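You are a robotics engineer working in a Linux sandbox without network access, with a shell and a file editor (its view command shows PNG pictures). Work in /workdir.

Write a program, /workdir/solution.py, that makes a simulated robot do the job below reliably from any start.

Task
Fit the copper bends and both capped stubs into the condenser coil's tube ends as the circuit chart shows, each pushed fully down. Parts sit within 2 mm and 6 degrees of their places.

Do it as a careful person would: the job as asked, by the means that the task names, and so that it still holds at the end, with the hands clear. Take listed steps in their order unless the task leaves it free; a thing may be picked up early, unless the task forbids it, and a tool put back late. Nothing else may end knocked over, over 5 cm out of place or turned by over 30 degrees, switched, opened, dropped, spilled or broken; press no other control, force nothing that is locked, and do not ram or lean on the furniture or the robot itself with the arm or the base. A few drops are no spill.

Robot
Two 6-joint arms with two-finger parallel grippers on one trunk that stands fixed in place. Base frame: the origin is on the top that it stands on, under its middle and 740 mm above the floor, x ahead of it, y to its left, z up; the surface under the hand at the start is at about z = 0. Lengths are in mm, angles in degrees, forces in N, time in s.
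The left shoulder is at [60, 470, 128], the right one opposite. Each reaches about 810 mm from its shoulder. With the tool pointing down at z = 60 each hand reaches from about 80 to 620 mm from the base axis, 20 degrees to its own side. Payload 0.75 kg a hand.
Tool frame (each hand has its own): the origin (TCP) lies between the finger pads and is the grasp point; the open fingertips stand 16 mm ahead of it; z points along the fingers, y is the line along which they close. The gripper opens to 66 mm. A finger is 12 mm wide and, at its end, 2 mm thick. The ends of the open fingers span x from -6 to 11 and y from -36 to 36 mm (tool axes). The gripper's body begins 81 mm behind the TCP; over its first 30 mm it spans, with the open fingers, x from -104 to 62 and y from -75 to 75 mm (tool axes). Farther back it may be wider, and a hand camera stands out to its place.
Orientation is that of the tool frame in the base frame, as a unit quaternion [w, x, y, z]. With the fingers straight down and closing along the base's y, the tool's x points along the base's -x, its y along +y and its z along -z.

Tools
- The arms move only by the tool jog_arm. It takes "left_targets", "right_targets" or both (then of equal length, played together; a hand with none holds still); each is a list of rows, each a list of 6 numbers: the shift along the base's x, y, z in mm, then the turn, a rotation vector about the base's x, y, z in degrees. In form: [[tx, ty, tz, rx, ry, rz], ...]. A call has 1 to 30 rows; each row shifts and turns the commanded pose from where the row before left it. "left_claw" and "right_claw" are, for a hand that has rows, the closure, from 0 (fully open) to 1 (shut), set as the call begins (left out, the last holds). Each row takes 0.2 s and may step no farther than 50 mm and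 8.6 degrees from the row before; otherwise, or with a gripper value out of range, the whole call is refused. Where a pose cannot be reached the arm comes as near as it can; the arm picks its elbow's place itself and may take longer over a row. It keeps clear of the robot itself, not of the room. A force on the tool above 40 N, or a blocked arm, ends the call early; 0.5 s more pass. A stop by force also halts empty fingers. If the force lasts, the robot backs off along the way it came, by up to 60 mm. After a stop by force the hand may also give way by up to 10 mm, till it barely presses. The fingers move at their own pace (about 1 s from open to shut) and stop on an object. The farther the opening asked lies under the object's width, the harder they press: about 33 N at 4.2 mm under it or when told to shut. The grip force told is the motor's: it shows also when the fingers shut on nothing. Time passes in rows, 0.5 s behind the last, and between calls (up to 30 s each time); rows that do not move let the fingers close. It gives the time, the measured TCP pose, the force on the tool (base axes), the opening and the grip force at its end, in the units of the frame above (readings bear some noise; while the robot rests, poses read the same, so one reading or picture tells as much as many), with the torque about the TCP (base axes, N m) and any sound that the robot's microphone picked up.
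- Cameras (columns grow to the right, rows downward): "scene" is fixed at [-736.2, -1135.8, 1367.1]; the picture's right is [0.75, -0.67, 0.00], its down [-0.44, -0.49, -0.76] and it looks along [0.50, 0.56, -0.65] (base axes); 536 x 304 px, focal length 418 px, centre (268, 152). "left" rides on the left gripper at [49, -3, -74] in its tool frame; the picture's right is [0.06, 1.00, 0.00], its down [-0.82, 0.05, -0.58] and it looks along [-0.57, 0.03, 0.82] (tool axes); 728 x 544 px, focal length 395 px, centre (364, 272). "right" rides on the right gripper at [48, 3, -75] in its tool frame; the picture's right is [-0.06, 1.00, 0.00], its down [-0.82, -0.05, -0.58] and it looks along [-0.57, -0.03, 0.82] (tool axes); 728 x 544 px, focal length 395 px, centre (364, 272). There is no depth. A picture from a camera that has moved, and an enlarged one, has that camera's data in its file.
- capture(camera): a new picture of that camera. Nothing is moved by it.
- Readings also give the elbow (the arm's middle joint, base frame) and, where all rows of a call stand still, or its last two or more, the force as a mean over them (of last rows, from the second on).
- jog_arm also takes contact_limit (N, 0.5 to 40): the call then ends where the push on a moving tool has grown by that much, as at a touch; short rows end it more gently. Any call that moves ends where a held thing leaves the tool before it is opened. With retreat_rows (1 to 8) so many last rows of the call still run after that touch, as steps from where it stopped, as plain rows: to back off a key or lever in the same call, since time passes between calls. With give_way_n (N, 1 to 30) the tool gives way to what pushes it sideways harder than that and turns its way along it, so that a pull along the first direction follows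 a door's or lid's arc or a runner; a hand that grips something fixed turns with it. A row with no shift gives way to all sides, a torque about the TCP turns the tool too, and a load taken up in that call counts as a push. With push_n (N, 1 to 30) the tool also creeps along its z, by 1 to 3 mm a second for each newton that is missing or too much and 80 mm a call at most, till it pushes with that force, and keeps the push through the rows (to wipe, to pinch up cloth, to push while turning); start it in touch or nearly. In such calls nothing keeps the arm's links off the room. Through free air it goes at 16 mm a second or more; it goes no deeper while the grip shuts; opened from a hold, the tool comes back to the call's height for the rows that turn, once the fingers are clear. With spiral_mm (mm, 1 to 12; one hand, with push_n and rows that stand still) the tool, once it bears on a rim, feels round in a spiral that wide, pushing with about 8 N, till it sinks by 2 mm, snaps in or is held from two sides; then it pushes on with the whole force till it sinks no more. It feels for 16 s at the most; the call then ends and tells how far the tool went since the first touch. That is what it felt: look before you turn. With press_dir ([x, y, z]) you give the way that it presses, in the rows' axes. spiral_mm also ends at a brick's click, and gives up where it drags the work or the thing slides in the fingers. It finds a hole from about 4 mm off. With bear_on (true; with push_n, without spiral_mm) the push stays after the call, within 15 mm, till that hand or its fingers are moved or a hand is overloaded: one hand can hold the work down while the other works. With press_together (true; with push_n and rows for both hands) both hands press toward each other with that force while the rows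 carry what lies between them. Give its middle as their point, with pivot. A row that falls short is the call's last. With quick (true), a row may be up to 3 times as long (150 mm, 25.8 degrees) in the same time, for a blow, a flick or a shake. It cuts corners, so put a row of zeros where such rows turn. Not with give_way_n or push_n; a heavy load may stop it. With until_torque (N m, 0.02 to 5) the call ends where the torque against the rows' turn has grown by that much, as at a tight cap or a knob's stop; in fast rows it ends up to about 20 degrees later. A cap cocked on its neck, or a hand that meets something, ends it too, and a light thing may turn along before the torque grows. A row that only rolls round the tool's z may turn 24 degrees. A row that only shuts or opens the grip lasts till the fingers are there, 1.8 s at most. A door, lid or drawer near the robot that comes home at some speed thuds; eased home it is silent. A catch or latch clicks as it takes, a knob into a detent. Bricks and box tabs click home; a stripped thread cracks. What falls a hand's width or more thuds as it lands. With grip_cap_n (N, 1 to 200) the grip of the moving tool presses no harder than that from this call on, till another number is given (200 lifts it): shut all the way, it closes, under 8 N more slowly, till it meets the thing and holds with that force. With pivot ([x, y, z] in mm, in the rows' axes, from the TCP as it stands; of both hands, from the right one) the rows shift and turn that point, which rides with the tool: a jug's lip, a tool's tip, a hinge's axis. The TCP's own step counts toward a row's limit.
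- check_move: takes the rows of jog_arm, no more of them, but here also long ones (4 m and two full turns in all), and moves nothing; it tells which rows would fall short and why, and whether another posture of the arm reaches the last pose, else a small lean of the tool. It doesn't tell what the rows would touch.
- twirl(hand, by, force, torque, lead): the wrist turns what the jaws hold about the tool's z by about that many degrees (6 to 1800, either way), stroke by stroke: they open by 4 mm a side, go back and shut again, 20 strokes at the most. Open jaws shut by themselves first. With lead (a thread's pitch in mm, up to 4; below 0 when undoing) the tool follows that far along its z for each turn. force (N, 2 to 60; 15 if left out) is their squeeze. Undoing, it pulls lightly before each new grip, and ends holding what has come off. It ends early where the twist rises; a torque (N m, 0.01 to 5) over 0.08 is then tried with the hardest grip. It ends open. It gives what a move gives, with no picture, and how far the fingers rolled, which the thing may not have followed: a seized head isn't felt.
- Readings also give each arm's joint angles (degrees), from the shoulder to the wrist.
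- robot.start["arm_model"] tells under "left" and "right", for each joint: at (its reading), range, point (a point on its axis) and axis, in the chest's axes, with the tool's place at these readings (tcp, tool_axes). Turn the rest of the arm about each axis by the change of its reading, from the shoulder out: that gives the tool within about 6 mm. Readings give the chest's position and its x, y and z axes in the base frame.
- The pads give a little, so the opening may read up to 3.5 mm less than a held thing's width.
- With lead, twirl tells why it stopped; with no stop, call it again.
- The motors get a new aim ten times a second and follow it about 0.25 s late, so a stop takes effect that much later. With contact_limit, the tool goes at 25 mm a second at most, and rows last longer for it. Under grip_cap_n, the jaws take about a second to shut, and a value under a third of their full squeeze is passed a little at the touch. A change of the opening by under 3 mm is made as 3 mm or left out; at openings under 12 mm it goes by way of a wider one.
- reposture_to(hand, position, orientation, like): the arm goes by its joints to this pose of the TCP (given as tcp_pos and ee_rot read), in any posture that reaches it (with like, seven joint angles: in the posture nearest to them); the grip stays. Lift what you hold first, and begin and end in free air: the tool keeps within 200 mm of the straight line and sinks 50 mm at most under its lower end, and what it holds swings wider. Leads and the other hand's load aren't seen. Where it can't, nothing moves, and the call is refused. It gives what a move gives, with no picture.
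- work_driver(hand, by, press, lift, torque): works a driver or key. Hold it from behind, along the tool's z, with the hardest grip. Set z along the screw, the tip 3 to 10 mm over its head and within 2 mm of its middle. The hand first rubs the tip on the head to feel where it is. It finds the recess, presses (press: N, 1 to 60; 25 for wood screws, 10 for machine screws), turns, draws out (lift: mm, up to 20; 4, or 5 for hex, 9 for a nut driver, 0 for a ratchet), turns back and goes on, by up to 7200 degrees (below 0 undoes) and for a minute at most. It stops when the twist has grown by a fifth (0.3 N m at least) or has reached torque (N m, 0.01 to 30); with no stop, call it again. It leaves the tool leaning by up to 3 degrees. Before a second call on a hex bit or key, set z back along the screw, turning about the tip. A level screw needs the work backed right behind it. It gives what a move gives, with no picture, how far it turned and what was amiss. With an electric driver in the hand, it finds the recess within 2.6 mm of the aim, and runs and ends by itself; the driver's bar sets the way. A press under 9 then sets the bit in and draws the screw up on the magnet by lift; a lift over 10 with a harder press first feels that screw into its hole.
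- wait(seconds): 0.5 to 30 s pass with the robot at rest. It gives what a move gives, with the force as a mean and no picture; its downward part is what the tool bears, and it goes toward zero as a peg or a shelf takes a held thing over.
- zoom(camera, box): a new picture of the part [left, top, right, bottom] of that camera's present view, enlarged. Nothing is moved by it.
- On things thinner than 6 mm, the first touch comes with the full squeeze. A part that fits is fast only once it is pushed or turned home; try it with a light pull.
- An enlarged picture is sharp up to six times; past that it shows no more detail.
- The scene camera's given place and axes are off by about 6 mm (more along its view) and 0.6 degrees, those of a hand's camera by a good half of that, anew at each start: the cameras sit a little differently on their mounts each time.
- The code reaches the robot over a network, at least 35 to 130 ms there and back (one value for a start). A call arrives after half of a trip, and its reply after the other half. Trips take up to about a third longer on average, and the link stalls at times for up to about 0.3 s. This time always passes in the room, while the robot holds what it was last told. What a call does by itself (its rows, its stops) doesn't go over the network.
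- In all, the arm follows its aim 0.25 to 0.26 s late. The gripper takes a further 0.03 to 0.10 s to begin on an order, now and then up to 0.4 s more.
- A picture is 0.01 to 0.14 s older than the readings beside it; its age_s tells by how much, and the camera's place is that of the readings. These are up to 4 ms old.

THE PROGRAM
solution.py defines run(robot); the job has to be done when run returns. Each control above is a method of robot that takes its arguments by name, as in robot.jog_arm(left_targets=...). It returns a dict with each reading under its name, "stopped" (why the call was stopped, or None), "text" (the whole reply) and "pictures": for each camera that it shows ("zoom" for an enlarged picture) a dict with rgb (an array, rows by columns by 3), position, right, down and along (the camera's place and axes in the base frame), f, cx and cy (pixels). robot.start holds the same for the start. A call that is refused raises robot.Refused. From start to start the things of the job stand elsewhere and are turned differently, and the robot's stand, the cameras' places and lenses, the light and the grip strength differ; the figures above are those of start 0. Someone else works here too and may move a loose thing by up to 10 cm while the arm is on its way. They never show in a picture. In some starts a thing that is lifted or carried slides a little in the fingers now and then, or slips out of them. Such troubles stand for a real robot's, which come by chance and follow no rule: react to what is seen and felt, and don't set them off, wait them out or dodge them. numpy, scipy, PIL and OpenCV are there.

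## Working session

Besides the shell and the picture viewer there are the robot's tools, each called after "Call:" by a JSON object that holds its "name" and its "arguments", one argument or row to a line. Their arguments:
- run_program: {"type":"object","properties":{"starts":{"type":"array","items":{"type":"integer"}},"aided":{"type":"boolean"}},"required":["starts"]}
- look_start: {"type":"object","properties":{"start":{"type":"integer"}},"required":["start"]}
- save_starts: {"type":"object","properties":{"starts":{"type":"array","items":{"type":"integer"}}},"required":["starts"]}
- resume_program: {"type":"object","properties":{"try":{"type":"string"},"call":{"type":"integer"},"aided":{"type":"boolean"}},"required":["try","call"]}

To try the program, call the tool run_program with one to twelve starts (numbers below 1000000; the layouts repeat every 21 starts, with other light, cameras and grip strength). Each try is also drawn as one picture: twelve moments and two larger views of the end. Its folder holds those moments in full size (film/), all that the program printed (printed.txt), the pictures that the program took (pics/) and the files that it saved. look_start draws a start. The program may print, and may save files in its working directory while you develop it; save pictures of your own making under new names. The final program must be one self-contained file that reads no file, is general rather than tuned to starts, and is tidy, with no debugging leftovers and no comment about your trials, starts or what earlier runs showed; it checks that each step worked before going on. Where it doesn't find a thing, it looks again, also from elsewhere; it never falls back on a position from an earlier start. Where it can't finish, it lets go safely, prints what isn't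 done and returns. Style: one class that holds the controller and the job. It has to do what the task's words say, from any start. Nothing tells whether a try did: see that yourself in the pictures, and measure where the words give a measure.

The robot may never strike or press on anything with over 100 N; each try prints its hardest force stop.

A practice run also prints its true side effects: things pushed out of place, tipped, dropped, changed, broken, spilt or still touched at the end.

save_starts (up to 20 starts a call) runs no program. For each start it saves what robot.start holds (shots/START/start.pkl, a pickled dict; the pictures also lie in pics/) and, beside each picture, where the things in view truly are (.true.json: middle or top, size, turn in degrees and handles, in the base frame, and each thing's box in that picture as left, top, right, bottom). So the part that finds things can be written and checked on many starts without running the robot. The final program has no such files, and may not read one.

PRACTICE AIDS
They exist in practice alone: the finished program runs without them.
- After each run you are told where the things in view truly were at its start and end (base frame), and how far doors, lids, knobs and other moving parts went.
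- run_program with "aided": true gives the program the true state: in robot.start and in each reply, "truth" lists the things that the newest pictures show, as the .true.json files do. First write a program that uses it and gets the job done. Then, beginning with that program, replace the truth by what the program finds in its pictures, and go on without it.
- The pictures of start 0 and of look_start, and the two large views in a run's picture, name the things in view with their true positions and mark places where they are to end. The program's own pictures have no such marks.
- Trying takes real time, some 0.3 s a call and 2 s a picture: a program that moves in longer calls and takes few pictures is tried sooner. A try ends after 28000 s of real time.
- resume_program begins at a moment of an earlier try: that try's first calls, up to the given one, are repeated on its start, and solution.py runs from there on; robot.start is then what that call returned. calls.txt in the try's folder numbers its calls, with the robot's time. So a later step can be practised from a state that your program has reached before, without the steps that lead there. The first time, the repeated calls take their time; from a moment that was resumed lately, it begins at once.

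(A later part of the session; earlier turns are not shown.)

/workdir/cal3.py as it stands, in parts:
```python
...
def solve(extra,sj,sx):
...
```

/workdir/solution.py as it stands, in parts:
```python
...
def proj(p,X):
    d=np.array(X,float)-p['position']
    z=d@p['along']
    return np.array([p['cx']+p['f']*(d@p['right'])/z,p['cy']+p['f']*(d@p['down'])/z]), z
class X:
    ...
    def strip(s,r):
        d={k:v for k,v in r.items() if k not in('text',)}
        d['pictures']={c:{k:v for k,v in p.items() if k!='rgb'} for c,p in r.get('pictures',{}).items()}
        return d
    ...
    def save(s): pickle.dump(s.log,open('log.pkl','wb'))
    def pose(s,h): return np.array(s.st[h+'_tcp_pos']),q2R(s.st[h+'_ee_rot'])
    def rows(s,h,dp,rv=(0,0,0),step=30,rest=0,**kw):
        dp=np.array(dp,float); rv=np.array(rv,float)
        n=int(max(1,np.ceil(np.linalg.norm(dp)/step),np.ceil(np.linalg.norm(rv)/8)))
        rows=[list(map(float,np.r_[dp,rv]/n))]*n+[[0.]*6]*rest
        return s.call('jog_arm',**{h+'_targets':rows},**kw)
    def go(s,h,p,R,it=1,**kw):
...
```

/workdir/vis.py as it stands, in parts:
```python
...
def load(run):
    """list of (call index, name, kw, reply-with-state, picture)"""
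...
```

```bash
mkdir -p /workdir/src && cd /workdir/src && cat > 10_geometry.py <<'EOF'
# ---------------------------------------------------------------- poses and kinematics

def unit(v):
    return v / (np.linalg.norm(v, axis=-1, keepdims=True) + 1e-12)


def rot(vector):
    """Rotation matrix of a rotation vector in degrees."""
    return Rotation.from_rotvec(np.radians(np.array(vector, float))).as_matrix()


def rotvec(R):
    return np.degrees(Rotation.from_matrix(R).as_rotvec())


def pose(p=(0, 0, 0), R=np.eye(3)):
    T = np.eye(4)
    T[:3, :3], T[:3, 3] = R, p
    return T


def turn(x=0, y=0, z=0):
    """A pose that rolls about x, then pitches about y, then yaws about z."""
    return pose(R=rot([0, 0, z]) @ rot([0, y, 0]) @ rot([x, 0, 0]))


def inv(T):
    return pose(-T[:3, :3].T @ T[:3, 3], T[:3, :3].T)


def apply(T, points):
    return np.asarray(points, float) @ T[:3, :3].T + T[:3, 3]


def nudge(T, twist, centre=None):
    """T shifted by twist[:3] and turned by twist[3:] about centre (its own origin by default)."""
    centre = T[:3, 3] if centre is None else centre
    R = rot(twist[3:])
    return pose(centre + R @ (T[:3, 3] - centre) + twist[:3], R @ T[:3, :3])


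def gap(A, B):
    """The twist that takes pose B to pose A."""
    return np.r_[A[:3, 3] - B[:3, 3], rotvec(A[:3, :3] @ B[:3, :3].T)]


def shifted(T, shift):
    return pose(T[:3, 3] + shift, T[:3, :3])


def angle_between(a, b):
    return np.degrees(np.arccos(np.clip(unit(a) @ unit(b), -1, 1)))


def arm_of(model, chest):
    """Shoulder, link lengths and joint limits of an arm in the angles that forward() uses."""
    point = np.array(model["point"]) + chest
    upper, fore = point[3] - point[1], point[5] - point[3]
    crook = np.degrees(np.arctan2(upper[:2] @ unit(fore[:2]), upper[2])) - model["at"][1]
    limits = np.array([model["range"][i] for i in (0, 1, 3, 4, 5, 6)])
    limits += np.array([0, crook, -crook, 0, 0, 0])[:, None]
    return Record(shoulder=point[1], upper=np.linalg.norm(upper), fore=np.linalg.norm(fore),
                  hand=np.linalg.norm(model["tcp"] + chest - point[5]), limits=limits)


def forward(arm, q):
    """Tool pose, and a point and the axis of each joint, for heading, shoulder, elbow, roll, pitch, roll."""
    a = np.radians(q)
    c, s = np.cos(a), np.sin(a)
    out, side = np.array([c[0], s[0], 0]), np.array([-s[0], c[0], 0])
    elbow = arm.shoulder + arm.upper * (s[1] * out + c[1] * UP)
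    fore = np.sin(a[1] + a[2]) * out + np.cos(a[1] + a[2]) * UP
    below = np.cos(a[1] + a[2]) * out - np.sin(a[1] + a[2]) * UP
    wrist = elbow + arm.fore * fore
    hinge, below = c[3] * side - s[3] * below, c[3] * below + s[3] * side
    z, x = c[4] * fore + s[4] * below, c[4] * below - s[4] * fore
    R = np.array([c[5] * x + s[5] * hinge, c[5] * hinge - s[5] * x, z]).T
    points = np.array([arm.shoulder, arm.shoulder, elbow, wrist, wrist, wrist])
    return pose(wrist + arm.hand * z, R), points, np.array([UP, side, side, fore, hinge, z])


def inverse(arm, T):
    """Joint angles for a tool pose, elbow up. Out of reach, the elbow comes out straight."""
    y, z = T[:3, 1], T[:3, 2]
    d = T[:3, 3] - arm.hand * z - arm.shoulder
    heading, span = np.arctan2(d[1], d[0]), np.linalg.norm(d)
    lift = np.arccos(np.clip((arm.upper ** 2 + span ** 2 - arm.fore ** 2) / (2 * arm.upper * span), -1, 1))
    shoulder = np.arccos(d[2] / span) - lift
    out = np.array([np.cos(heading), np.sin(heading), 0])
    side = np.array([-out[1], out[0], 0])
    fore = unit(d - arm.upper * (np.sin(shoulder) * out + np.cos(shoulder) * UP))
    below = (fore @ UP) * out - (fore @ out) * UP
    roll = np.arctan2(z @ side, z @ below)
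    hinge = np.cos(roll) * side - np.sin(roll) * below
    return np.degrees([heading, shoulder, np.arctan2(fore @ out, fore[2]) - shoulder, roll,
                       np.arccos(np.clip(fore @ z, -1, 1)), np.arctan2(T[:3, 0] @ hinge, y @ hinge)])


EOF
cat > 20_vision.py <<'EOF'
# ---------------------------------------------------------------- pictures and outlines

def colours(rgb):
    """Per pixel: brightness, two colour differences, and how far the hue lies toward copper."""
    sharp = cv2.GaussianBlur(rgb.astype(np.float32), (0, 0), 0.6)
    soft = cv2.GaussianBlur(sharp, (0, 0), 0.5)
    warm = (soft[..., 0] - soft[..., 2]) / (soft.sum(2) + 40)
    grey = (soft.sum(2) > 250) & (abs(warm) < 0.07)
    if grey.sum() > 500:
        warm -= np.median(warm[grey])
    return np.dstack([sharp.mean(2), 1.2 * (sharp[..., 0] - sharp[..., 2]),
                      1.2 * (sharp[..., 0] - sharp[..., 1]), warm])


def project(view, points, camera=None):
    camera = view.camera if camera is None else camera
    local = (points - camera[:3, 3]) @ camera[:3, :3]
    return local[..., :2] / np.maximum(local[..., 2:], 1) * view.f + view.centre


def depth(view, points):
    return (points - view.camera[:3, 3]) @ view.camera[:3, 2]


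def in_picture(view, points, border=4):
    pixels, size = project(view, points), np.array(view.rgb.shape[1::-1])
    return (depth(view, points) > 20) & (pixels >= border).all(-1) & (pixels < size - border).all(-1)


def on_level(view, pixels, z, camera=None):
    """Where the rays through these pixels meet the height z."""
    camera = view.camera if camera is None else camera
    flat = (np.asarray(pixels, float) - view.centre) / view.f
    rays = np.concatenate([flat, np.ones_like(flat[..., :1])], -1) @ camera[:3, :3].T
    return camera[:3, 3] + rays * (z - camera[2, 3]) / np.minimum(rays[..., 2:], -1e-3)


def sample(image, pixels):
    """Nearest pixel values, the border repeated."""
    return image[np.clip(np.rint(pixels[..., 1]), 0, image.shape[0] - 1).astype(int),
                 np.clip(np.rint(pixels[..., 0]), 0, image.shape[1] - 1).astype(int)]


def copper_mask(view):
    mask = (view.colours[..., 3] > COPPER).astype(np.uint8)
    return cv2.morphologyEx(mask, cv2.MORPH_CLOSE, np.ones((3, 3), np.uint8))


def blob_centres(mask, least=100):
    hulls = [cv2.convexHull(c) for c in cv2.findContours(mask, cv2.RETR_EXTERNAL, cv2.CHAIN_APPROX_NONE)[0]]
    moments = [m for m in map(cv2.moments, hulls) if m["m00"] > least]
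    return np.array([[m["m10"] / m["m00"], m["m01"] / m["m00"]] for m in moments]).reshape(-1, 2)


def find_edges(view, pixels, normals, reach, blue):
    """Offset along each normal to the nearest outline of copper (or of blue plastic); nan where none is."""
    steps = np.arange(-np.ceil(reach) - 5, np.ceil(reach) + 5.01, 0.5)
    at = (pixels[:, None] + steps[:, None] * normals[:, None]).astype(np.float32)
    profile = cv2.remap(view.colours, at[..., 0], at[..., 1], cv2.INTER_LINEAR, borderMode=cv2.BORDER_REPLICATE)
    hue = np.where(blue[:, None], COPPER + BLUE - profile[..., 3], profile[..., 3])
    k = np.arange(10, len(steps) - 10)
    inside = np.maximum.reduce([hue[:, k - j] for j in (2, 4, 6, 8)])
    outside = np.maximum.reduce([hue[:, k + j] for j in (4, 6, 8)])
    slope = np.pad(np.linalg.norm(profile[:, 2:, :3] - profile[:, :-2, :3], axis=2), ((0, 0), (1, 1)))
    edge = ((inside > COPPER) & (outside < COPPER - 0.02) & (inside - outside > 0.05)
            & (slope[:, k] >= slope[:, k - 1]) & (slope[:, k] > slope[:, k + 1]) & (slope[:, k] > 3))
    score = (edge * np.minimum(slope[:, k], 25) * np.exp(-0.5 * (steps[k] / reach) ** 2)
             * (1 - np.clip(hue[:, k + 3] * 5, 0, 0.8)))
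    row, best = np.arange(len(pixels)), k[score.argmax(1)]
    before, peak, after = slope[row, best - 1], slope[row, best], slope[row, best + 1]
    offset = steps[best] + 0.25 * (before - after) / np.minimum(before - 2 * peak + after, -1e-6)
    return np.where(score.max(1) > 0, offset, np.nan)


def hidden(eye, points, balls):
    """Which points lie behind one of the balls (rows of x, y, z, radius)."""
    if len(balls) == 0 or len(points) == 0:
        return np.zeros(len(points), bool)
    rays, to_ball = unit(points - eye), balls[:, :3] - eye
    along = rays @ to_ball.T
    aside = (to_ball ** 2).sum(1) - along ** 2
    return ((aside < balls[:, 3] ** 2) & (along < np.linalg.norm(points - eye, axis=1)[:, None] + 2)).any(1)


def circle(count):
    a = np.arange(count) * 2 * np.pi / count
    return np.c_[np.cos(a), np.sin(a), 0 * a]


def coil_outline(eye, ends):
    """Points, normals, tangents and weights of the outline of these tube ends, in the coil's frame."""
    centres, ring = ENDS[ends][:, None], circle(28)
    facing = unit((eye - centres)[..., :2])

    def misses(points, below, radius):
        ray = points - eye
        cut = eye + ray * (-below - eye[2]) / ray[..., 2:]
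        return np.linalg.norm((cut - centres)[..., :2], axis=-1) > radius + 0.25

    pieces = []
    rim = centres + END_RIM * ring
    seen = np.all([misses(rim, below, END_BODY) for below in (3, 6, 10, 14, END_HEIGHT)], 0)
    pieces.append((rim, ring, np.cross(ring, UP), 1.0, seen))
    foot = centres + END_FOOT * ring - END_HEIGHT * UP
    seen = misses(foot, 0, END_RIM) & misses(foot, 8, END_BODY) & ((facing * ring[:, :2]).sum(-1) > 0.5)
    pieces.append((foot, ring, np.cross(ring, UP), 0.3, seen))
    across = np.concatenate([-facing[..., 1:], facing[..., :1], 0 * facing[..., :1]], -1) * [[1], [-1]]
    for below in (5, 7, 9, 11):
        flank = centres + END_BODY * across - below * UP
        pieces.append((flank, across, UP, 1.0, misses(flank, 0, END_RIM)))
    columns = [[np.broadcast_to(v, p.shape)[seen] for v in (p, n, t)] + [np.full(seen.sum(), w)]
               for p, n, t, w, seen in pieces]
    points, normals, tangents, weights = (np.concatenate(c) for c in zip(*columns))
    return points, normals, tangents, weights, np.zeros(len(points), bool)


def fit(views, outline, T, spread, centre, reaches, covers=()):
    """Moves pose T so that the outline lies on the edges in the views.

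    spread: how far T may be off (mm, degrees about centre), or the inverse of its covariance.
    reaches: search distances of the passes, in mm. covers: balls that may hide the outline."""
    prior = np.diag(1 / np.array(spread, float) ** 2) if np.ndim(spread) == 1 else spread
    start, total = T, np.zeros(6)
    for reach in reaches:
        found, wanted = [], 0
        for view in views:
            eye = view.camera[:3, 3]
            points, normals, tangents, weights, blue = outline(apply(inv(T), eye))
            world = apply(T, points)
            keep = in_picture(view, world) & (depth(view, world) < 520)
            keep &= sample(view.free, project(view, world)) & ~hidden(eye, world, covers)
            if not keep.any():
                continue
            world, pixels = world[keep], project(view, world[keep])
            along = unit(project(view, world + 0.1 * tangents[keep] @ T[:3, :3].T) - pixels)
            outward = np.c_[-along[:, 1], along[:, 0]]
            side = project(view, world + 0.1 * normals[keep] @ T[:3, :3].T) - pixels
            outward *= np.sign((side * outward).sum(1))[:, None]
            window = max(2.5, reach * view.f / np.median(depth(view, world)))
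            offset = find_edges(view, pixels, outward, window, blue[keep])
            good = ~np.isnan(offset)
            wanted += keep.sum()
            found.append((view, points[keep][good], (pixels + offset[:, None] * outward)[good],
                          outward[good], weights[keep][good], window))
        if sum(len(f[1]) for f in found) < 12:
            return None
        for step in range(5):
            information, pull, close = np.zeros((6, 6)), np.zeros(6), 0
            for view, points, edges, outward, weights, window in found:
                world, R = apply(T, points), view.camera[:3, :3]
                local = (world - view.camera[:3, 3]) @ R
                slide = np.c_[outward, -(outward * local[:, :2]).sum(1) / local[:, 2]] * view.f / local[:, 2:] @ R.T
                jacobian = np.c_[slide, np.radians(np.cross(world - centre - total[:3], slide))]
                error = ((edges - project(view, world)) * outward).sum(1)
                grain = max(0.5, 0.12 * view.f / np.median(local[:, 2])) if len(local) else 1
                scale = max(grain, 0.5 * window * 0.7 ** step)
                weight = weights / (1 + (error / scale) ** 2) / scale ** 2
                information += jacobian.T @ (jacobian * weight[:, None]) / EDGE_REDUNDANCY
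                pull += jacobian.T @ (weight * error) / EDGE_REDUNDANCY
                close += (abs(error) < 2.4 * grain).sum()
            total += np.linalg.solve(information + prior, pull - prior @ total)
            T = nudge(start, total, centre)
    return Record(pose=T, information=information, count=close, share=close / wanted, moved=total, found=found)


EOF
cat > 00_head.py <<'EOF'
"""Fits the return bends, the crossover and the two stubs into a condenser coil."""
from types import SimpleNamespace as Record

import cv2
import numpy as np
from scipy.spatial.transform import Rotation

HANDS = ("left", "right")
SIDE = {"left": 1, "right": -1}
UP = np.array([0.0, 0.0, 1.0])

PITCH = 38.0
ROW = PITCH * np.sqrt(3) / 2
ENDS = np.array([[(row - 0.5) * ROW, PITCH * (4.75 - i - 0.5 * row), 0] for row in (0, 1) for i in range(10)])
END_RIM, END_BODY, END_FOOT, END_HEIGHT = 8.76, 7.38, 6.91, 17.8
COIL_TOP = 134.0

COPPER, BLUE = 0.085, -0.27
EDGE_REDUNDANCY = 4.0

JOINT_PLAY = np.array([0.2, 0.5, 0.5, 0.25, 0.3, 0.25])
ARM_SPREAD = np.r_[2, 1.2, 1.2, 3.5, 2.5, 3, [3] * 3, [0.4] * 3, [0.4] * 6, 3]
COIL_SPREAD = np.array([40, 80, 4])


EOF
cat > 40_core.py <<'EOF'
class CoilFitter:
    """Drives both arms and does the job."""

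    def __init__(self, robot):
        self.robot = robot
        self.state = dict(robot.start)
        chest = np.array(self.state["chest position"])
        self.arm = {h: arm_of(self.state["arm_model"][h], chest) for h in HANDS}
        self.mount = {h: inv(self.reading(h)) @ self.camera_of(self.state["pictures"][h]) for h in HANDS}
        self.play = {h: np.zeros(6) for h in HANDS}
        self.flaws = {h: np.zeros(len(ARM_SPREAD)) for h in HANDS}
        self.coil = self.coil_guess = pose([280, 0, COIL_TOP])
        self.sightings = []
        self.doubt = np.diag(np.r_[ARM_SPREAD, ARM_SPREAD, COIL_SPREAD] ** 2)

    # ------------------------------------------------------------ readings and calibration

    def call(self, name, **arguments):
        reply = getattr(self.robot, name)(**arguments)
        self.state.update({key: value for key, value in reply.items() if key != "pictures"})
        return reply

    @staticmethod
    def camera_of(picture):
        u, _, v = np.linalg.svd(np.array([picture["right"], picture["down"], picture["along"]]).T)
        return pose(picture["position"], u @ v)

    def reading(self, hand):
        """The tool pose as the motors tell it."""
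        w, x, y, z = self.state[hand + "_ee_rot"]
        return pose(self.state[hand + "_tcp_pos"], Rotation.from_quat([x, y, z, w]).as_matrix())

    def joints(self, hand):
        return inverse(self.arm[hand], self.reading(hand))

    def true_pose(self, hand, q, flaws=None):
        """Where the tool really is at these joint readings."""
        flaws = self.flaws[hand] if flaws is None else flaws
        return shifted(forward(self.arm[hand], q + flaws[:6] + flaws[12:18] * q / 100)[0], flaws[18] * UP)

    def tool(self, hand):
        return self.true_pose(hand, self.joints(hand))

    def joints_for(self, hand, T):
        """The joint readings at which the tool really is at T."""
        flaws = self.flaws[hand]
        return (inverse(self.arm[hand], shifted(T, -flaws[18] * UP)) - flaws[:6]) / (1 + flaws[12:18] / 100)

    def eye(self, hand):
        """The hand camera's real pose in the tool frame."""
        return nudge(self.mount[hand], self.flaws[hand][6:12])

    def camera_model(self, hand, q):
        """The camera's pose at these joint readings, how it changes with each calibration value, and its scatter."""
        flaws = self.flaws[hand]
        tool, points, axes = forward(self.arm[hand], q + flaws[:6] + flaws[12:18] * q / 100)
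        camera, R = tool @ self.eye(hand), tool[:3, :3]
        by_joint = np.vstack([np.radians(np.cross(axes, camera[:3, 3] - points)).T, axes.T])
        jacobian, at = np.zeros((6, len(self.doubt))), HANDS.index(hand) * len(flaws)
        jacobian[:, at:at + len(flaws)] = np.c_[by_joint, np.kron(np.eye(2), R), by_joint * q / 100, np.eye(6)[2]]
        jacobian[:2, -3:-1] = -np.eye(2)
        jacobian[:, -1] = -np.r_[np.radians(np.cross(UP, camera[:3, 3] - self.coil[:3, 3])), UP]
        scatter = by_joint @ by_joint.T * 0.06 ** 2 + np.diag([0.25] * 3 + [0.08] * 3) ** 2
        return shifted(camera, flaws[18] * UP), jacobian, scatter

    def calibrate(self):
        """Fits both arms' flaws and the coil's place to all sightings of the coil."""
        prior = np.diag(1 / np.r_[ARM_SPREAD, ARM_SPREAD, COIL_SPREAD] ** 2)
        for _ in range(3):
            values = np.r_[self.flaws["left"], self.flaws["right"], gap(self.coil, self.coil_guess)[[0, 1, 5]]]
            normal, pull = prior.copy(), -prior @ values
            for seen in self.sightings:
                camera, jacobian, scatter = self.camera_model(seen.hand, seen.q)
                error, weight = gap(self.coil @ seen.camera, camera), np.linalg.inv(seen.noise + scatter)
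                if len(self.sightings) > 8 and seen is not self.sightings[-1]:
                    weight /= 1 + error @ weight @ error / 30
                normal += jacobian.T @ weight @ jacobian
                pull += jacobian.T @ weight @ error
            self.doubt = np.linalg.inv(normal)
            values += self.doubt @ pull
            self.flaws = dict(zip(HANDS, values[:-3].reshape(2, -1)))
            self.coil = nudge(self.coil_guess, np.r_[values[-3:-1], 0, 0, 0, values[-1]])

    # ------------------------------------------------------------ moving

    def jog(self, hand, path, rest=0, **options):
        """Takes the joints along a path of readings, making up for the play that friction gives them."""
        arm, before = self.arm[hand], self.joints(hand)
        aim, last, play, rows = before, before, self.play[hand], []
        for q in path:
            wanted = np.where(abs(q - last) > 0.04, np.sign(q - last) * JOINT_PLAY, play)
            following = aim + (q - last) + (wanted - play)
            rows.append(gap(forward(arm, following)[0], forward(arm, aim)[0]))
            aim, last, play = following, q, wanted
        rows += [np.zeros(6)] * rest
        stopped = None
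        for at in range(0, len(rows), 30):
            stopped = self.call("jog_arm", **{hand + "_targets": np.round(rows[at:at + 30], 4).tolist()},
                                **options)["stopped"]
            if stopped:
                break
        left = self.play[hand] + aim - self.joints(hand)
        self.play[hand] = np.zeros(6) if stopped else np.clip(left, -JOINT_PLAY, JOINT_PLAY)
        return stopped

    def straight(self, hand, T, step=20):
        """Joint readings along the straight way from the tool's pose to T."""
        start = self.tool(hand)
        twist = gap(T, start)
        count = int(np.ceil(max(np.linalg.norm(twist[:3]) / step, np.linalg.norm(twist[3:]) / 6, 1e-3)))
        return [self.joints_for(hand, nudge(start, twist * k / count)) for k in range(1, count + 1)]

    def swing(self, hand, first, last):
        """Joint readings along the even way from one posture to another."""
        arm, count = self.arm[hand], 8
        ways = [forward(arm, first + (last - first) * k / count)[0] for k in range(count + 1)]
        steps = np.array([gap(b, a) for a, b in zip(ways, ways[1:])]) * count
        count = int(np.ceil(max(np.linalg.norm(steps[:, :3], axis=1).max() / 32,
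                                np.linalg.norm(steps[:, 3:], axis=1).max() / 7, 1e-3)))
        return [first + (last - first) * k / count for k in range(1, count + 1)]

    def grip(self, hand, width, **options):
        """Opens or shuts the fingers to this width."""
        self.call("jog_arm", **{hand + "_targets": [[0.0] * 6], hand + "_claw": float(np.clip(1 - width / 66, 0, 1))},
                  **options)

    # ------------------------------------------------------------ looking

    def look(self, hand, box=None):
        """A picture from a hand's camera, placed by the calibration."""
        if box is None:
            picture = self.call("capture", camera=hand)["pictures"][hand]
        else:
            picture = self.call("zoom", camera=hand, box=box)["pictures"]["zoom"]
        q = inverse(self.arm[hand], self.camera_of(picture) @ inv(self.mount[hand]))
        view = Record(hand=hand, q=q, rgb=picture["rgb"], colours=colours(picture["rgb"]), f=picture["f"],
                      centre=np.array([picture["cx"], picture["cy"]]) - 0.5, camera=self.camera_model(hand, q)[0])
        dark = (view.colours[..., 0] < 48) & (view.colours[..., 3] < COPPER)
        view.free = cv2.dilate(cv2.erode(dark.astype(np.uint8), np.ones((9, 9))), np.ones((13, 13))) == 0
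        return view

    def match_grid(self, view, span):
        """Lays the grid of tube ends over the copper blobs of a view. Gives the coil's pose as seen, or None."""
        blobs, middles = blob_centres(copper_mask(view)), apply(self.coil, ENDS - 7 * UP)
        best, eye = (3, None), view.camera[:3, 3]
        if len(blobs) < 4:
            return None
        for rise in (-15, 0, 15):
            spots = on_level(view, blobs, middles[0, 2] + rise)[:, :2]
            for yaw in range(-9, 10, 3):
                T = nudge(self.coil, np.array([0, 0, rise, 0, 0, yaw]))
                grid = apply(T, ENDS - 7 * UP)
                for shift in (spots[:, None] - grid[:, :2]).reshape(-1, 2):
                    if (abs(shift) < span).all():
                        moved = grid + np.r_[shift, 0]
                        near = np.linalg.norm(moved[:, None, :2] - spots, axis=2).min(1)
                        shown = in_picture(view, moved, 20) & sample(view.free, project(view, moved))
                        score = np.exp(-0.5 * (near / 5) ** 2).sum() - (shown & (near > 14)).sum()
                        if score > best[0]:
                            best = (score, shifted(T, np.r_[shift, 0]))
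        start, total = best[1], np.zeros(6)
        if start is None:
            return None
        prior = np.diag(1 / np.array([15, 15, 15, 4, 4, 4]) ** 2)
        for scale in (4, 4, 4, 2, 2, 2):
            middles = apply(nudge(start, total, eye), ENDS - 7 * UP)
            pixels, size = project(view, middles), depth(view, middles)[:, None] / view.f
            errors = (blobs[np.linalg.norm(pixels[:, None] - blobs, axis=2).argmin(1)] - pixels) * size
            near = np.linalg.norm(errors, axis=1)
            weight = np.repeat((near < 12) * in_picture(view, middles, 15) / (1 + (near / scale) ** 2) / 2, 2)
            jacobian = np.array([((project(view, apply(nudge(start, total + d, eye), ENDS - 7 * UP)) - pixels)
                                  * size).ravel() / 0.01 for d in np.eye(6) * 0.01]).T
            total += np.linalg.solve(jacobian.T @ (jacobian * weight[:, None]) + prior,
                                     jacobian.T @ (weight * errors.ravel()) - prior @ total)
        return nudge(start, total, eye)

    def sight_coil(self, view, span=None, covers=(), ends=np.arange(20)):
        """Finds the coil in a view, places the view's camera by it and adds that to the calibration."""
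        _, jacobian, scatter = self.camera_model(view.hand, view.q)
        doubt = jacobian @ self.doubt @ jacobian.T + scatter
        start = self.coil if span is None else self.match_grid(view, span)
        if start is None:
            return False
        spread = np.linalg.inv(4 * doubt) if span is None else [10, 10, 10, 3, 3, 3]
        result = fit([view], lambda eye: coil_outline(eye, ends), start, spread, view.camera[:3, 3],
                     (3, 2, 1, 0.8), covers)
        if result is None or result.count < 40 or result.share < 0.45:
            return False
        camera = inv(result.pose) @ view.camera
        noise = np.linalg.inv(result.information + np.diag(1 / np.array([30, 30, 30, 10, 10, 10]) ** 2))
        error = gap(self.coil @ camera, view.camera)
        view.fit, view.chi = result, error @ np.linalg.solve(doubt + noise, error)
        if view.chi > 60:
            return False
        self.sightings.append(Record(hand=view.hand, q=view.q, camera=camera, noise=noise))
        self.calibrate()
        model = self.camera_model(view.hand, view.q)[0]
        view.camera = nudge(model, scatter @ np.linalg.solve(scatter + noise, gap(self.coil @ camera, model)))
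        return True

EOF
cat > ../dev_base.py <<'EOF'

import pickle, time, sys, traceback, builtins
np.set_printoptions(precision=2, suppress=True, linewidth=220)
DOWN = turn(y=180)
_LOG = []
def say(*a):
    s = ' '.join(str(x) for x in a); _LOG.append(s)
class Dev(CoilFitter):
    def __init__(self, robot):
        self.n = 0; self.views = []; self.calls = []; self.start_truth = robot.start.get('truth')
        super().__init__(robot)
    def call(self, name, **kw):
        r = super().call(name, **kw); self.n += 1
        self.calls.append((name, kw, {k: v for k, v in r.items() if k not in ('pictures', 'truth')}))
        if r.get('stopped'): say(self.n, 'STOP', r['stopped'][:150])
        return r
    def look(self, hand, *a, **k):
        v = super().look(hand, *a, **k); v.n = self.n; v.state = {k: x for k, x in self.state.items() if k not in ('pictures', 'arm_model', 'text')}
        self.views.append(v); return v
    def save(self):
        vs = []
        for v in self.views:
            d = {k: x for k, x in vars(v).items() if k not in ('rgb', 'colours', 'free', 'fit')}
            d['free'] = np.packbits(v.free); vs.append(d)
        keep = {k: x for k, x in vars(self).items() if k not in ('robot', 'views', 'state')}
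        keep['state'] = {k: x for k, x in self.state.items() if k != 'pictures'}
        pickle.dump(dict(views=vs, me=keep), open('dev.pkl', 'wb'))
        open('log.txt', 'w').write('\n'.join(_LOG) + '\n')
def run(robot):
    me = Exp(robot)
    try: me.main()
    except Exception: say(traceback.format_exc()); print(traceback.format_exc()[-700:])
    me.save()
EOF
cat > ../e3.py <<'EOF'
class Exp(Dev):
    def go(self,h,T,rest=2):
        self.jog(h,self.swing(h,self.joints(h),self.joints_for(h,T)),rest=rest)
    def aim(self,h,eye,at,roll=0):
        z=unit(np.array(at,float)-eye); x=unit(np.cross(z,-UP if abs(z[2])<.95 else [1,0,0])); 
        C=pose(eye,np.array([x,np.cross(z,x),z]).T)@turn(z=roll)@turn(x=-22)
        return C@inv(self.eye(h))
    def zoom_at(self,h,X,k=3):
        v=Record(camera=self.tool(h)@self.eye(h),f=394.6,centre=np.array([364,272])); u=project(v,np.array(X,float)); w=np.array([364,272])/k
        u=np.clip(u,w,np.array([728,544])-w); return self.look(h,[int(a) for a in np.r_[u-w,u+w]])
    def cal(self):
        for h in HANDS: self.go(h,pose([240,SIDE[h]*400,320])@DOWN)
        for h in HANDS:
            s=SIDE[h]
            for k,(p,yaw,pitch) in enumerate([((-25,150,290),0,0),((-20,90,215),0,0),((0,130,200),-90,0),((20,60,210),-170,-10),((0,20,200),70,0),((-40,170,230),-50,10)]):
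                c=self.coil[:3,3]
                self.go(h,pose([c[0]+p[0],c[1]+s*p[1],p[2]])@turn(z=s*yaw)@turn(y=pitch)@DOWN if k!=4 else pose([c[0],c[1]+s*40,200])@turn(z=s*70)@DOWN)
                v=self.look(h); ok=self.sight_coil(v,span=(np.array([70,130]) if not self.sightings else 45) if k==0 else 18 if k<3 else None)
                say(h,k,ok,getattr(v,'chi',None),v.fit.count if hasattr(v,'fit') else None,round(v.fit.share,2) if hasattr(v,'fit') else None,self.coil[:3,3],self.flaws[h][:12],self.flaws[h][18])
            self.go(h,pose([240,s*250,300])@DOWN); self.go(h,pose([240,s*400,320])@DOWN)
    def main(self):
        self.cal(); rng=np.random.default_rng(0); h='left'
        for base in ([280,150,200],[280,20,200]):
            T=pose(base)@turn(z=-60)@DOWN; self.go(h,T)
            for k in range(8):
                T=nudge(T,np.r_[rng.normal(size=2)*2,-2 if k%2 else 0,0,0,0]); es=[]
                for it in range(3):
                    q0=self.joints(h); qt=self.joints_for(h,T); self.jog(h,[qt],rest=1); es.append(gap(self.tool(h),T)[:3].round(1))
                    if it==0: jj=(qt-q0,self.joints(h)-qt)
                say(es[0],es[1],es[2],'want',jj[0],'err',jj[1])
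        # pictures of the left gripper by the right camera
        self.go('right',self.aim('right',[250,-250,330],[250,100,290],180))
        for yaw,w in ((-90,66),(0,66),(-90,13),(-180,13)):
            self.grip('left',w); self.go('left',pose([250,100,230])@turn(z=yaw)@DOWN); self.zoom_at('right',[250,100,290],2.4); self.look('left')
        self.go('left',pose([240,400,320])@DOWN)
        self.go('right',self.aim('right',[280,-200,330],[0,0,200],180)); self.look('right')
        self.go('right',self.aim('right',[200,-100,300],[60,470,100],180)); self.zoom_at('right',[60,470,100],2.5)
        self.go('right',pose([240,-400,320])@DOWN); self.grip('right',66); self.grip('left',66)
        for t in self.start_truth:
            if 'chart' in t['name'] or 'leaflet' in t['name']: continue
            c=np.array(t['centre']); h='left' if c[1]>0 else 'right'
            if np.hypot(*c[:2])<200: continue
            T=pose(c*[1,1,0]+[-40,0,200])@DOWN; self.go(h,T); self.zoom_at(h,c,4)
            if 'short' not in t['name']:
                self.go(h,pose(c*[1,1,0]+[50,0,150])@turn(z=180*SIDE[h]*-.95)@turn(y=-5)@DOWN if 0 else pose(c*[1,1,0]+[-110,0,110])@turn(y=-25)@DOWN); self.zoom_at(h,c,2.5); self.go(h,T)
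EOF
cd /workdir; cat > build.sh <<'EOF'
#!/bin/bash
# build.sh exp.py : dev solution ; build.sh : final
cd /workdir
cat src/[0-8]*.py > core.py
if [ -n "$1" ]; then cat core.py dev_base.py "$@" > solution.py; else cat src/*.py > solution.py; fi
python3 -m pyflakes solution.py 2>/dev/null | head -20; python3 -c "import solution"
EOF
chmod +x build.sh; ./build.sh e3.py; python3 -c "
from solution import *
d=pickle.load(open('shots/0/start.pkl','rb')); me=CoilFitter(Record(start=d))
for h in HANDS:
    q=me.joints(h); print(q,gap(forward(me.arm[h],q)[0],me.reading(h)),me.arm[h])
"
```

```text
[-62.53  48.04  14.15   0.02 118.84 -62.18] [ 0. -0. -0. -0. -0.  0.] namespace(shoulder=array([ 60.1, 470.2, 128. ]), upper=np.float64(305.89334742684423), fore=np.float64(299.9507959649382), hand=np.float64(199.72976743590326), limits=array([[-175.  ,  175.  ],
       [ -92.78,   81.22],
       [  -9.22,  166.78],
       [-175.  ,  175.  ],
       [-105.  ,  126.  ],
       [-175.  ,  175.  ]]))
[30.88  7.03 74.68 -0.1  99.01 30.75] [ 0.  0.  0.  0. -0.  0.] namespace(shoulder=array([  60.1, -469.8,  128. ]), upper=np.float64(305.85740141445), fore=np.float64(300.06840886704487), hand=np.float64(199.71852693228035), limits=array([[-175.  ,  175.  ],
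       [ -92.77,   81.23],
       [  -9.23,  166.77],
       [-175.  ,  175.  ],
       [-105.  ,  126.  ],
       [-175.  ,  175.  ]]))
```

Call:
{"name": "run_program", "arguments": {
  "starts": [1],
  "aided": true
}}

```text
start 1: the program ran to its end; ended at 210 s after 136 calls; force stops 0; side effects: none; picture: runs/008_start1/film.png
truly, at the start (base frame, mm): short copper bend middle [217.0, 246.0, 22.0], turned 120.0 degrees; short copper bend middle [233.0, 177.0, 22.0], turned 95.0 degrees; short copper bend middle [127.0, 345.0, 6.0], turned -62.0 degrees; short copper bend middle [50.0, 240.0, 22.0], turned -131.0 degrees; short copper bend middle [-1.0, -304.0, 22.0], turned -33.0 degrees; short copper bend middle [215.0, -29.0, 22.0], turned -58.0 degrees; short copper bend middle [139.0, 76.0, 32.0], turned -105.0 degrees; short copper bend middle [213.0, -96.0, 22.0], turned -37.0 degrees; tall copper crossover middle [164.0, -258.0, 43.0], turned -90.0 degrees; blue outlet stub middle [116.0, 260.0, 42.0], turned -90.0 degrees; red inlet stub middle [116.0, -260.0, 42.0], turned -90.0 degrees; circuit chart middle [481.0, -458.0, 133.0], turned -107.0 degrees
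truly, at the end (base frame, mm): short copper bend middle [217.0, 246.0, 22.0], turned 120.0 degrees; short copper bend middle [233.0, 177.0, 22.0], turned 95.0 degrees; short copper bend middle [127.0, 345.0, 6.0], turned -62.0 degrees; short copper bend middle [50.0, 240.0, 22.0], turned -131.0 degrees; short copper bend middle [-1.0, -304.0, 22.0], turned -33.0 degrees; short copper bend middle [215.0, -29.0, 22.0], turned -58.0 degrees; short copper bend middle [139.0, 76.0, 32.0], turned -105.0 degrees; short copper bend middle [213.0, -96.0, 22.0], turned -37.0 degrees; tall copper crossover middle [164.0, -258.0, 43.0], turned -90.0 degrees; blue outlet stub middle [116.0, 260.0, 42.0], turned -90.0 degrees; red inlet stub middle [116.0, -260.0, 42.0], turned -90.0 degrees
```

```bash
cd /workdir && ls && cat runs/008_start1/log.txt && ls runs/008_start1 runs/008_start1/pics | head -100
```

```text
an1.py
build.sh
cal1.py
cal2.py
cal3.py
cal4.py
core.py
dev_base.py
e1.py
e2.py
e3.py
kin.py
mont.py
pics
runs
shots
solution.py
src
start0
tmp
vis.py
xl.py
xlib.py
left 0 True 0.8490309153017314 356 0.94 [267.05  -7.4  134.  ] [ 0.53  0.21  0.15 -2.41  0.2  -0.72 -0.08  0.01  0.11  0.01  0.04 -0.01] -0.11546706505628541
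left 1 True 1.537703827536575 290 0.86 [266.01  -5.01 134.  ] [ 0.49 -0.27  0.53 -2.4   0.33 -0.98 -0.43  0.12  0.47  0.04  0.13 -0.02] -0.5147767819898923
left 2 False None None None [266.01  -5.01 134.  ] [ 0.49 -0.27  0.53 -2.4   0.33 -0.98 -0.43  0.12  0.47  0.04  0.13 -0.02] -0.5147767819898923
left 3 False None None None [266.01  -5.01 134.  ] [ 0.49 -0.27  0.53 -2.4   0.33 -0.98 -0.43  0.12  0.47  0.04  0.13 -0.02] -0.5147767819898923
left 4 True 2.439903916133698 302 0.93 [268.44  -4.09 134.  ] [ 0.41 -0.33  0.58 -2.52  0.65 -1.16 -3.8   0.48  0.71  0.27 -0.15 -0.02] -0.5947120450144334
left 5 True 0.30276729987872175 475 0.87 [268.48  -3.72 134.  ] [ 0.38 -0.39  0.63 -2.47  0.68 -1.29 -3.95  0.45  0.63  0.3  -0.08 -0.03] -0.785542853519241
right 0 True 4.491296653136889 327 0.9 [276.26   0.55 134.  ] [-1.94 -0.48  0.65  3.5   0.92 -2.45 -0.1  -1.9   0.86 -0.07  0.06 -0.02] -0.8709244090340732
right 1 True 3.328780323003984 316 0.88 [273.26  -0.03 134.  ] [-1.26 -0.67  0.75  3.5   0.72 -1.33  0.34 -4.09  1.17 -0.12  0.14  0.04] -1.5062636380737044
right 2 False None None None [273.26  -0.03 134.  ] [-1.26 -0.67  0.75  3.5   0.72 -1.33  0.34 -4.09  1.17 -0.12  0.14  0.04] -1.5062636380737044
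right 3 True 3.4581850178821445 394 0.8 [275.89   1.89 134.  ] [-1.52 -0.48  0.63  3.89  0.84 -1.79 -1.51 -2.5   1.13 -0.04 -0.28  0.  ] -1.6380664547520205
right 4 True 1.778883876808263 306 0.91 [274.87   1.85 134.  ] [-1.38 -0.64  0.69  3.89  0.88 -1.44 -1.11 -2.29  1.63  0.01 -0.29  0.01] -2.0339170967369573
right 5 True 0.6649640578783033 455 0.83 [274.36   1.93 134.  ] [-1.32 -0.7   0.71  3.91  0.9  -1.25 -0.98 -2.22  2.33  0.03 -0.28  0.01] -1.7984857598746524
[ 0.6 -0.8 -0.3] [-1.5 -1.4 -0.6] [ 0.6  0.6 -0.4] want [-0.05 -0.13 -0.67  0.14  0.51 -0.14] err [-0.02  0.13 -0.11  0.06 -0.12  0.08]
[ 1.3 -0.9  0.4] [-1.2 -0.7 -1.8] [ 2.   0.5 -1.8] want [-0.05  0.05  0.24  0.2  -0.43  0.25] err [ 0.03 -0.05 -0.01  0.1  -0.42  0.36]
[-0.7 -0.4 -1.3] [ 0.4 -0.1  0.6] [0.3 0.8 0. ] want [-0.32 -0.49  0.29 -0.06  0.07 -0.14] err [-0.13  0.36 -0.21  0.01  0.37 -0.36]
[0.5 1.3 1.7] [-0.7  0.   0.2] [1.  0.2 0.4] want [ 0.38  0.29  0.01  0.   -0.02  0.05] err [ 0.13 -0.35  0.13  0.09 -0.03  0.54]
[-0.8  0.4  0.7] [ 0.9 -0.3 -1.8] [ 0.  -1.2 -1.7] want [-0.56  0.3  -0.31  0.06  0.2  -0.57] err [-0.2  -0.34  0.31  0.26 -0.24 -0.31]
[-0.5 -0.4 -1.7] [-0.7  0.6 -0.7] [ 0.7 -0.4  0.9] want [-0.07 -0.57  0.8   0.04 -0.58 -0.08] err [ 0.    0.13  0.16 -0.19 -0.14  0.01]
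[ 0.   0.2 -0.1] [-0.9  0.6 -0.3] [ 2.1 -0.   0.6] want [-0.54 -0.27  0.52 -0.21  0.18 -0.83] err [-0.07  0.12 -0.14  0.18  0.24 -0.19]
[0.7 0.4 0.9] [-0.7 -0.  -0.2] [-0.6  0.6  1.4] want [-0.71  0.22  0.2   0.04  0.23 -0.49] err [ 0.05 -0.12 -0.01  0.13 -0.04 -0.09]
[ 0.6 -2.3 -1. ] [ 0.8 -0.7 -6.1] [-0.6  1.  -0.9] want [ 0.08 -0.59  1.09 -0.11 -0.74  0.09] err [-0.11  0.62 -0.86  0.15  0.22 -0.13]
[ 0.2  1.3 -0.7] [-0.3  1.4  3.8] [ 0.5 -0.1  3.7] want [ 0.26 -0.14  0.45 -0.14 -0.29 -0.1 ] err [ 0.17 -0.45  0.88 -0.22 -0.56 -0.12]
[ 0.7  0.3 -7.1] [ 0.4  0.4 -2.3] [-0.7 -1.9  0.7] want [ 0.19 -0.24  1.12 -0.33 -0.15 -0.18] err [ 0.15  0.37  0.75 -0.17 -0.52 -0.42]
[ 0.7 -0.2 -0.3] [-1.1 -0.4 -0.5] [-0.8  0.5  4.6] want [-0.02 -0.68  1.67  0.22 -0.85 -0.15] err [-0.   -0.14  0.28  0.16 -0.43 -0.03]
[ 0.7 -0.8  4.8] [-0.8  0.6 -0.5] [-0.8  0.5 -1. ] want [ 0.15  0.52  0.01  0.25 -0.25  0.2 ] err [ 0.08 -0.41 -0.25 -0.12 -0.24 -0.05]
[-0.5 -0.6 -3.9] [ 1.  -0.7 -0.1] [ 1.8 -1.7  0.1] want [-0.3   0.1   0.02  0.29 -0.49 -0.24] err [-0.12  0.34  0.17  0.12 -0.12 -0.16]
[-1.  -0.3 -3.5] [-0.3  1.2 -1.6] [-0.6  0.5 -0.1] want [-0.17 -0.61  1.04 -0.   -0.18 -0.14] err [-0.11  0.02  0.64 -0.   -0.49 -0.18]
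[ 0.  -0.2 -3.5] [-0.9  0.1 -1.6] [ 0.7 -0.8  2.9] want [-0.27 -0.04  0.43  0.19 -0.43 -0.2 ] err [-0.03  0.03  0.63  0.06 -0.57 -0.12]
runs/008_start1:
calls.txt
dev.pkl
film
film.png
log.txt
pics
printed.txt
solution.py

runs/008_start1/pics:
000_left.json
000_left.png
000_right.json
000_right.png
000_scene.json
000_scene.png
005_left.json
005_left.png
008_left.json
008_left.png
010_left.json
010_left.png
013_left.json
013_left.png
017_left.json
017_left.png
020_left.json
020_left.png
025_right.json
025_right.png
028_right.json
028_right.png
030_right.json
030_right.png
033_right.json
033_right.png
037_right.json
037_right.png
040_right.json
040_right.png
107_zoom.json
107_zoom.png
108_left.json
108_left.png
112_zoom.json
112_zoom.png
113_left.json
113_left.png
116_zoom.json
116_zoom.png
117_left.json
117_left.png
121_zoom.json
121_zoom.png
122_left.json
122_left.png
126_right.json
126_right.png
128_zoom.json
128_zoom.png
134_zoom.json
134_zoom.png
136_zoom.json
136_zoom.png
139_zoom.json
139_zoom.png
141_zoom.json
141_zoom.png
143_zoom.json
143_zoom.png
146_zoom.json
146_zoom.png
148_zoom.json
148_zoom.png
150_zoom.json
150_zoom.png
152_zoom.json
152_zoom.png
156_zoom.json
156_zoom.png
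158_zoom.json
158_zoom.png
161_zoom.json
161_zoom.png
163_zoom.json
163_zoom.png
```

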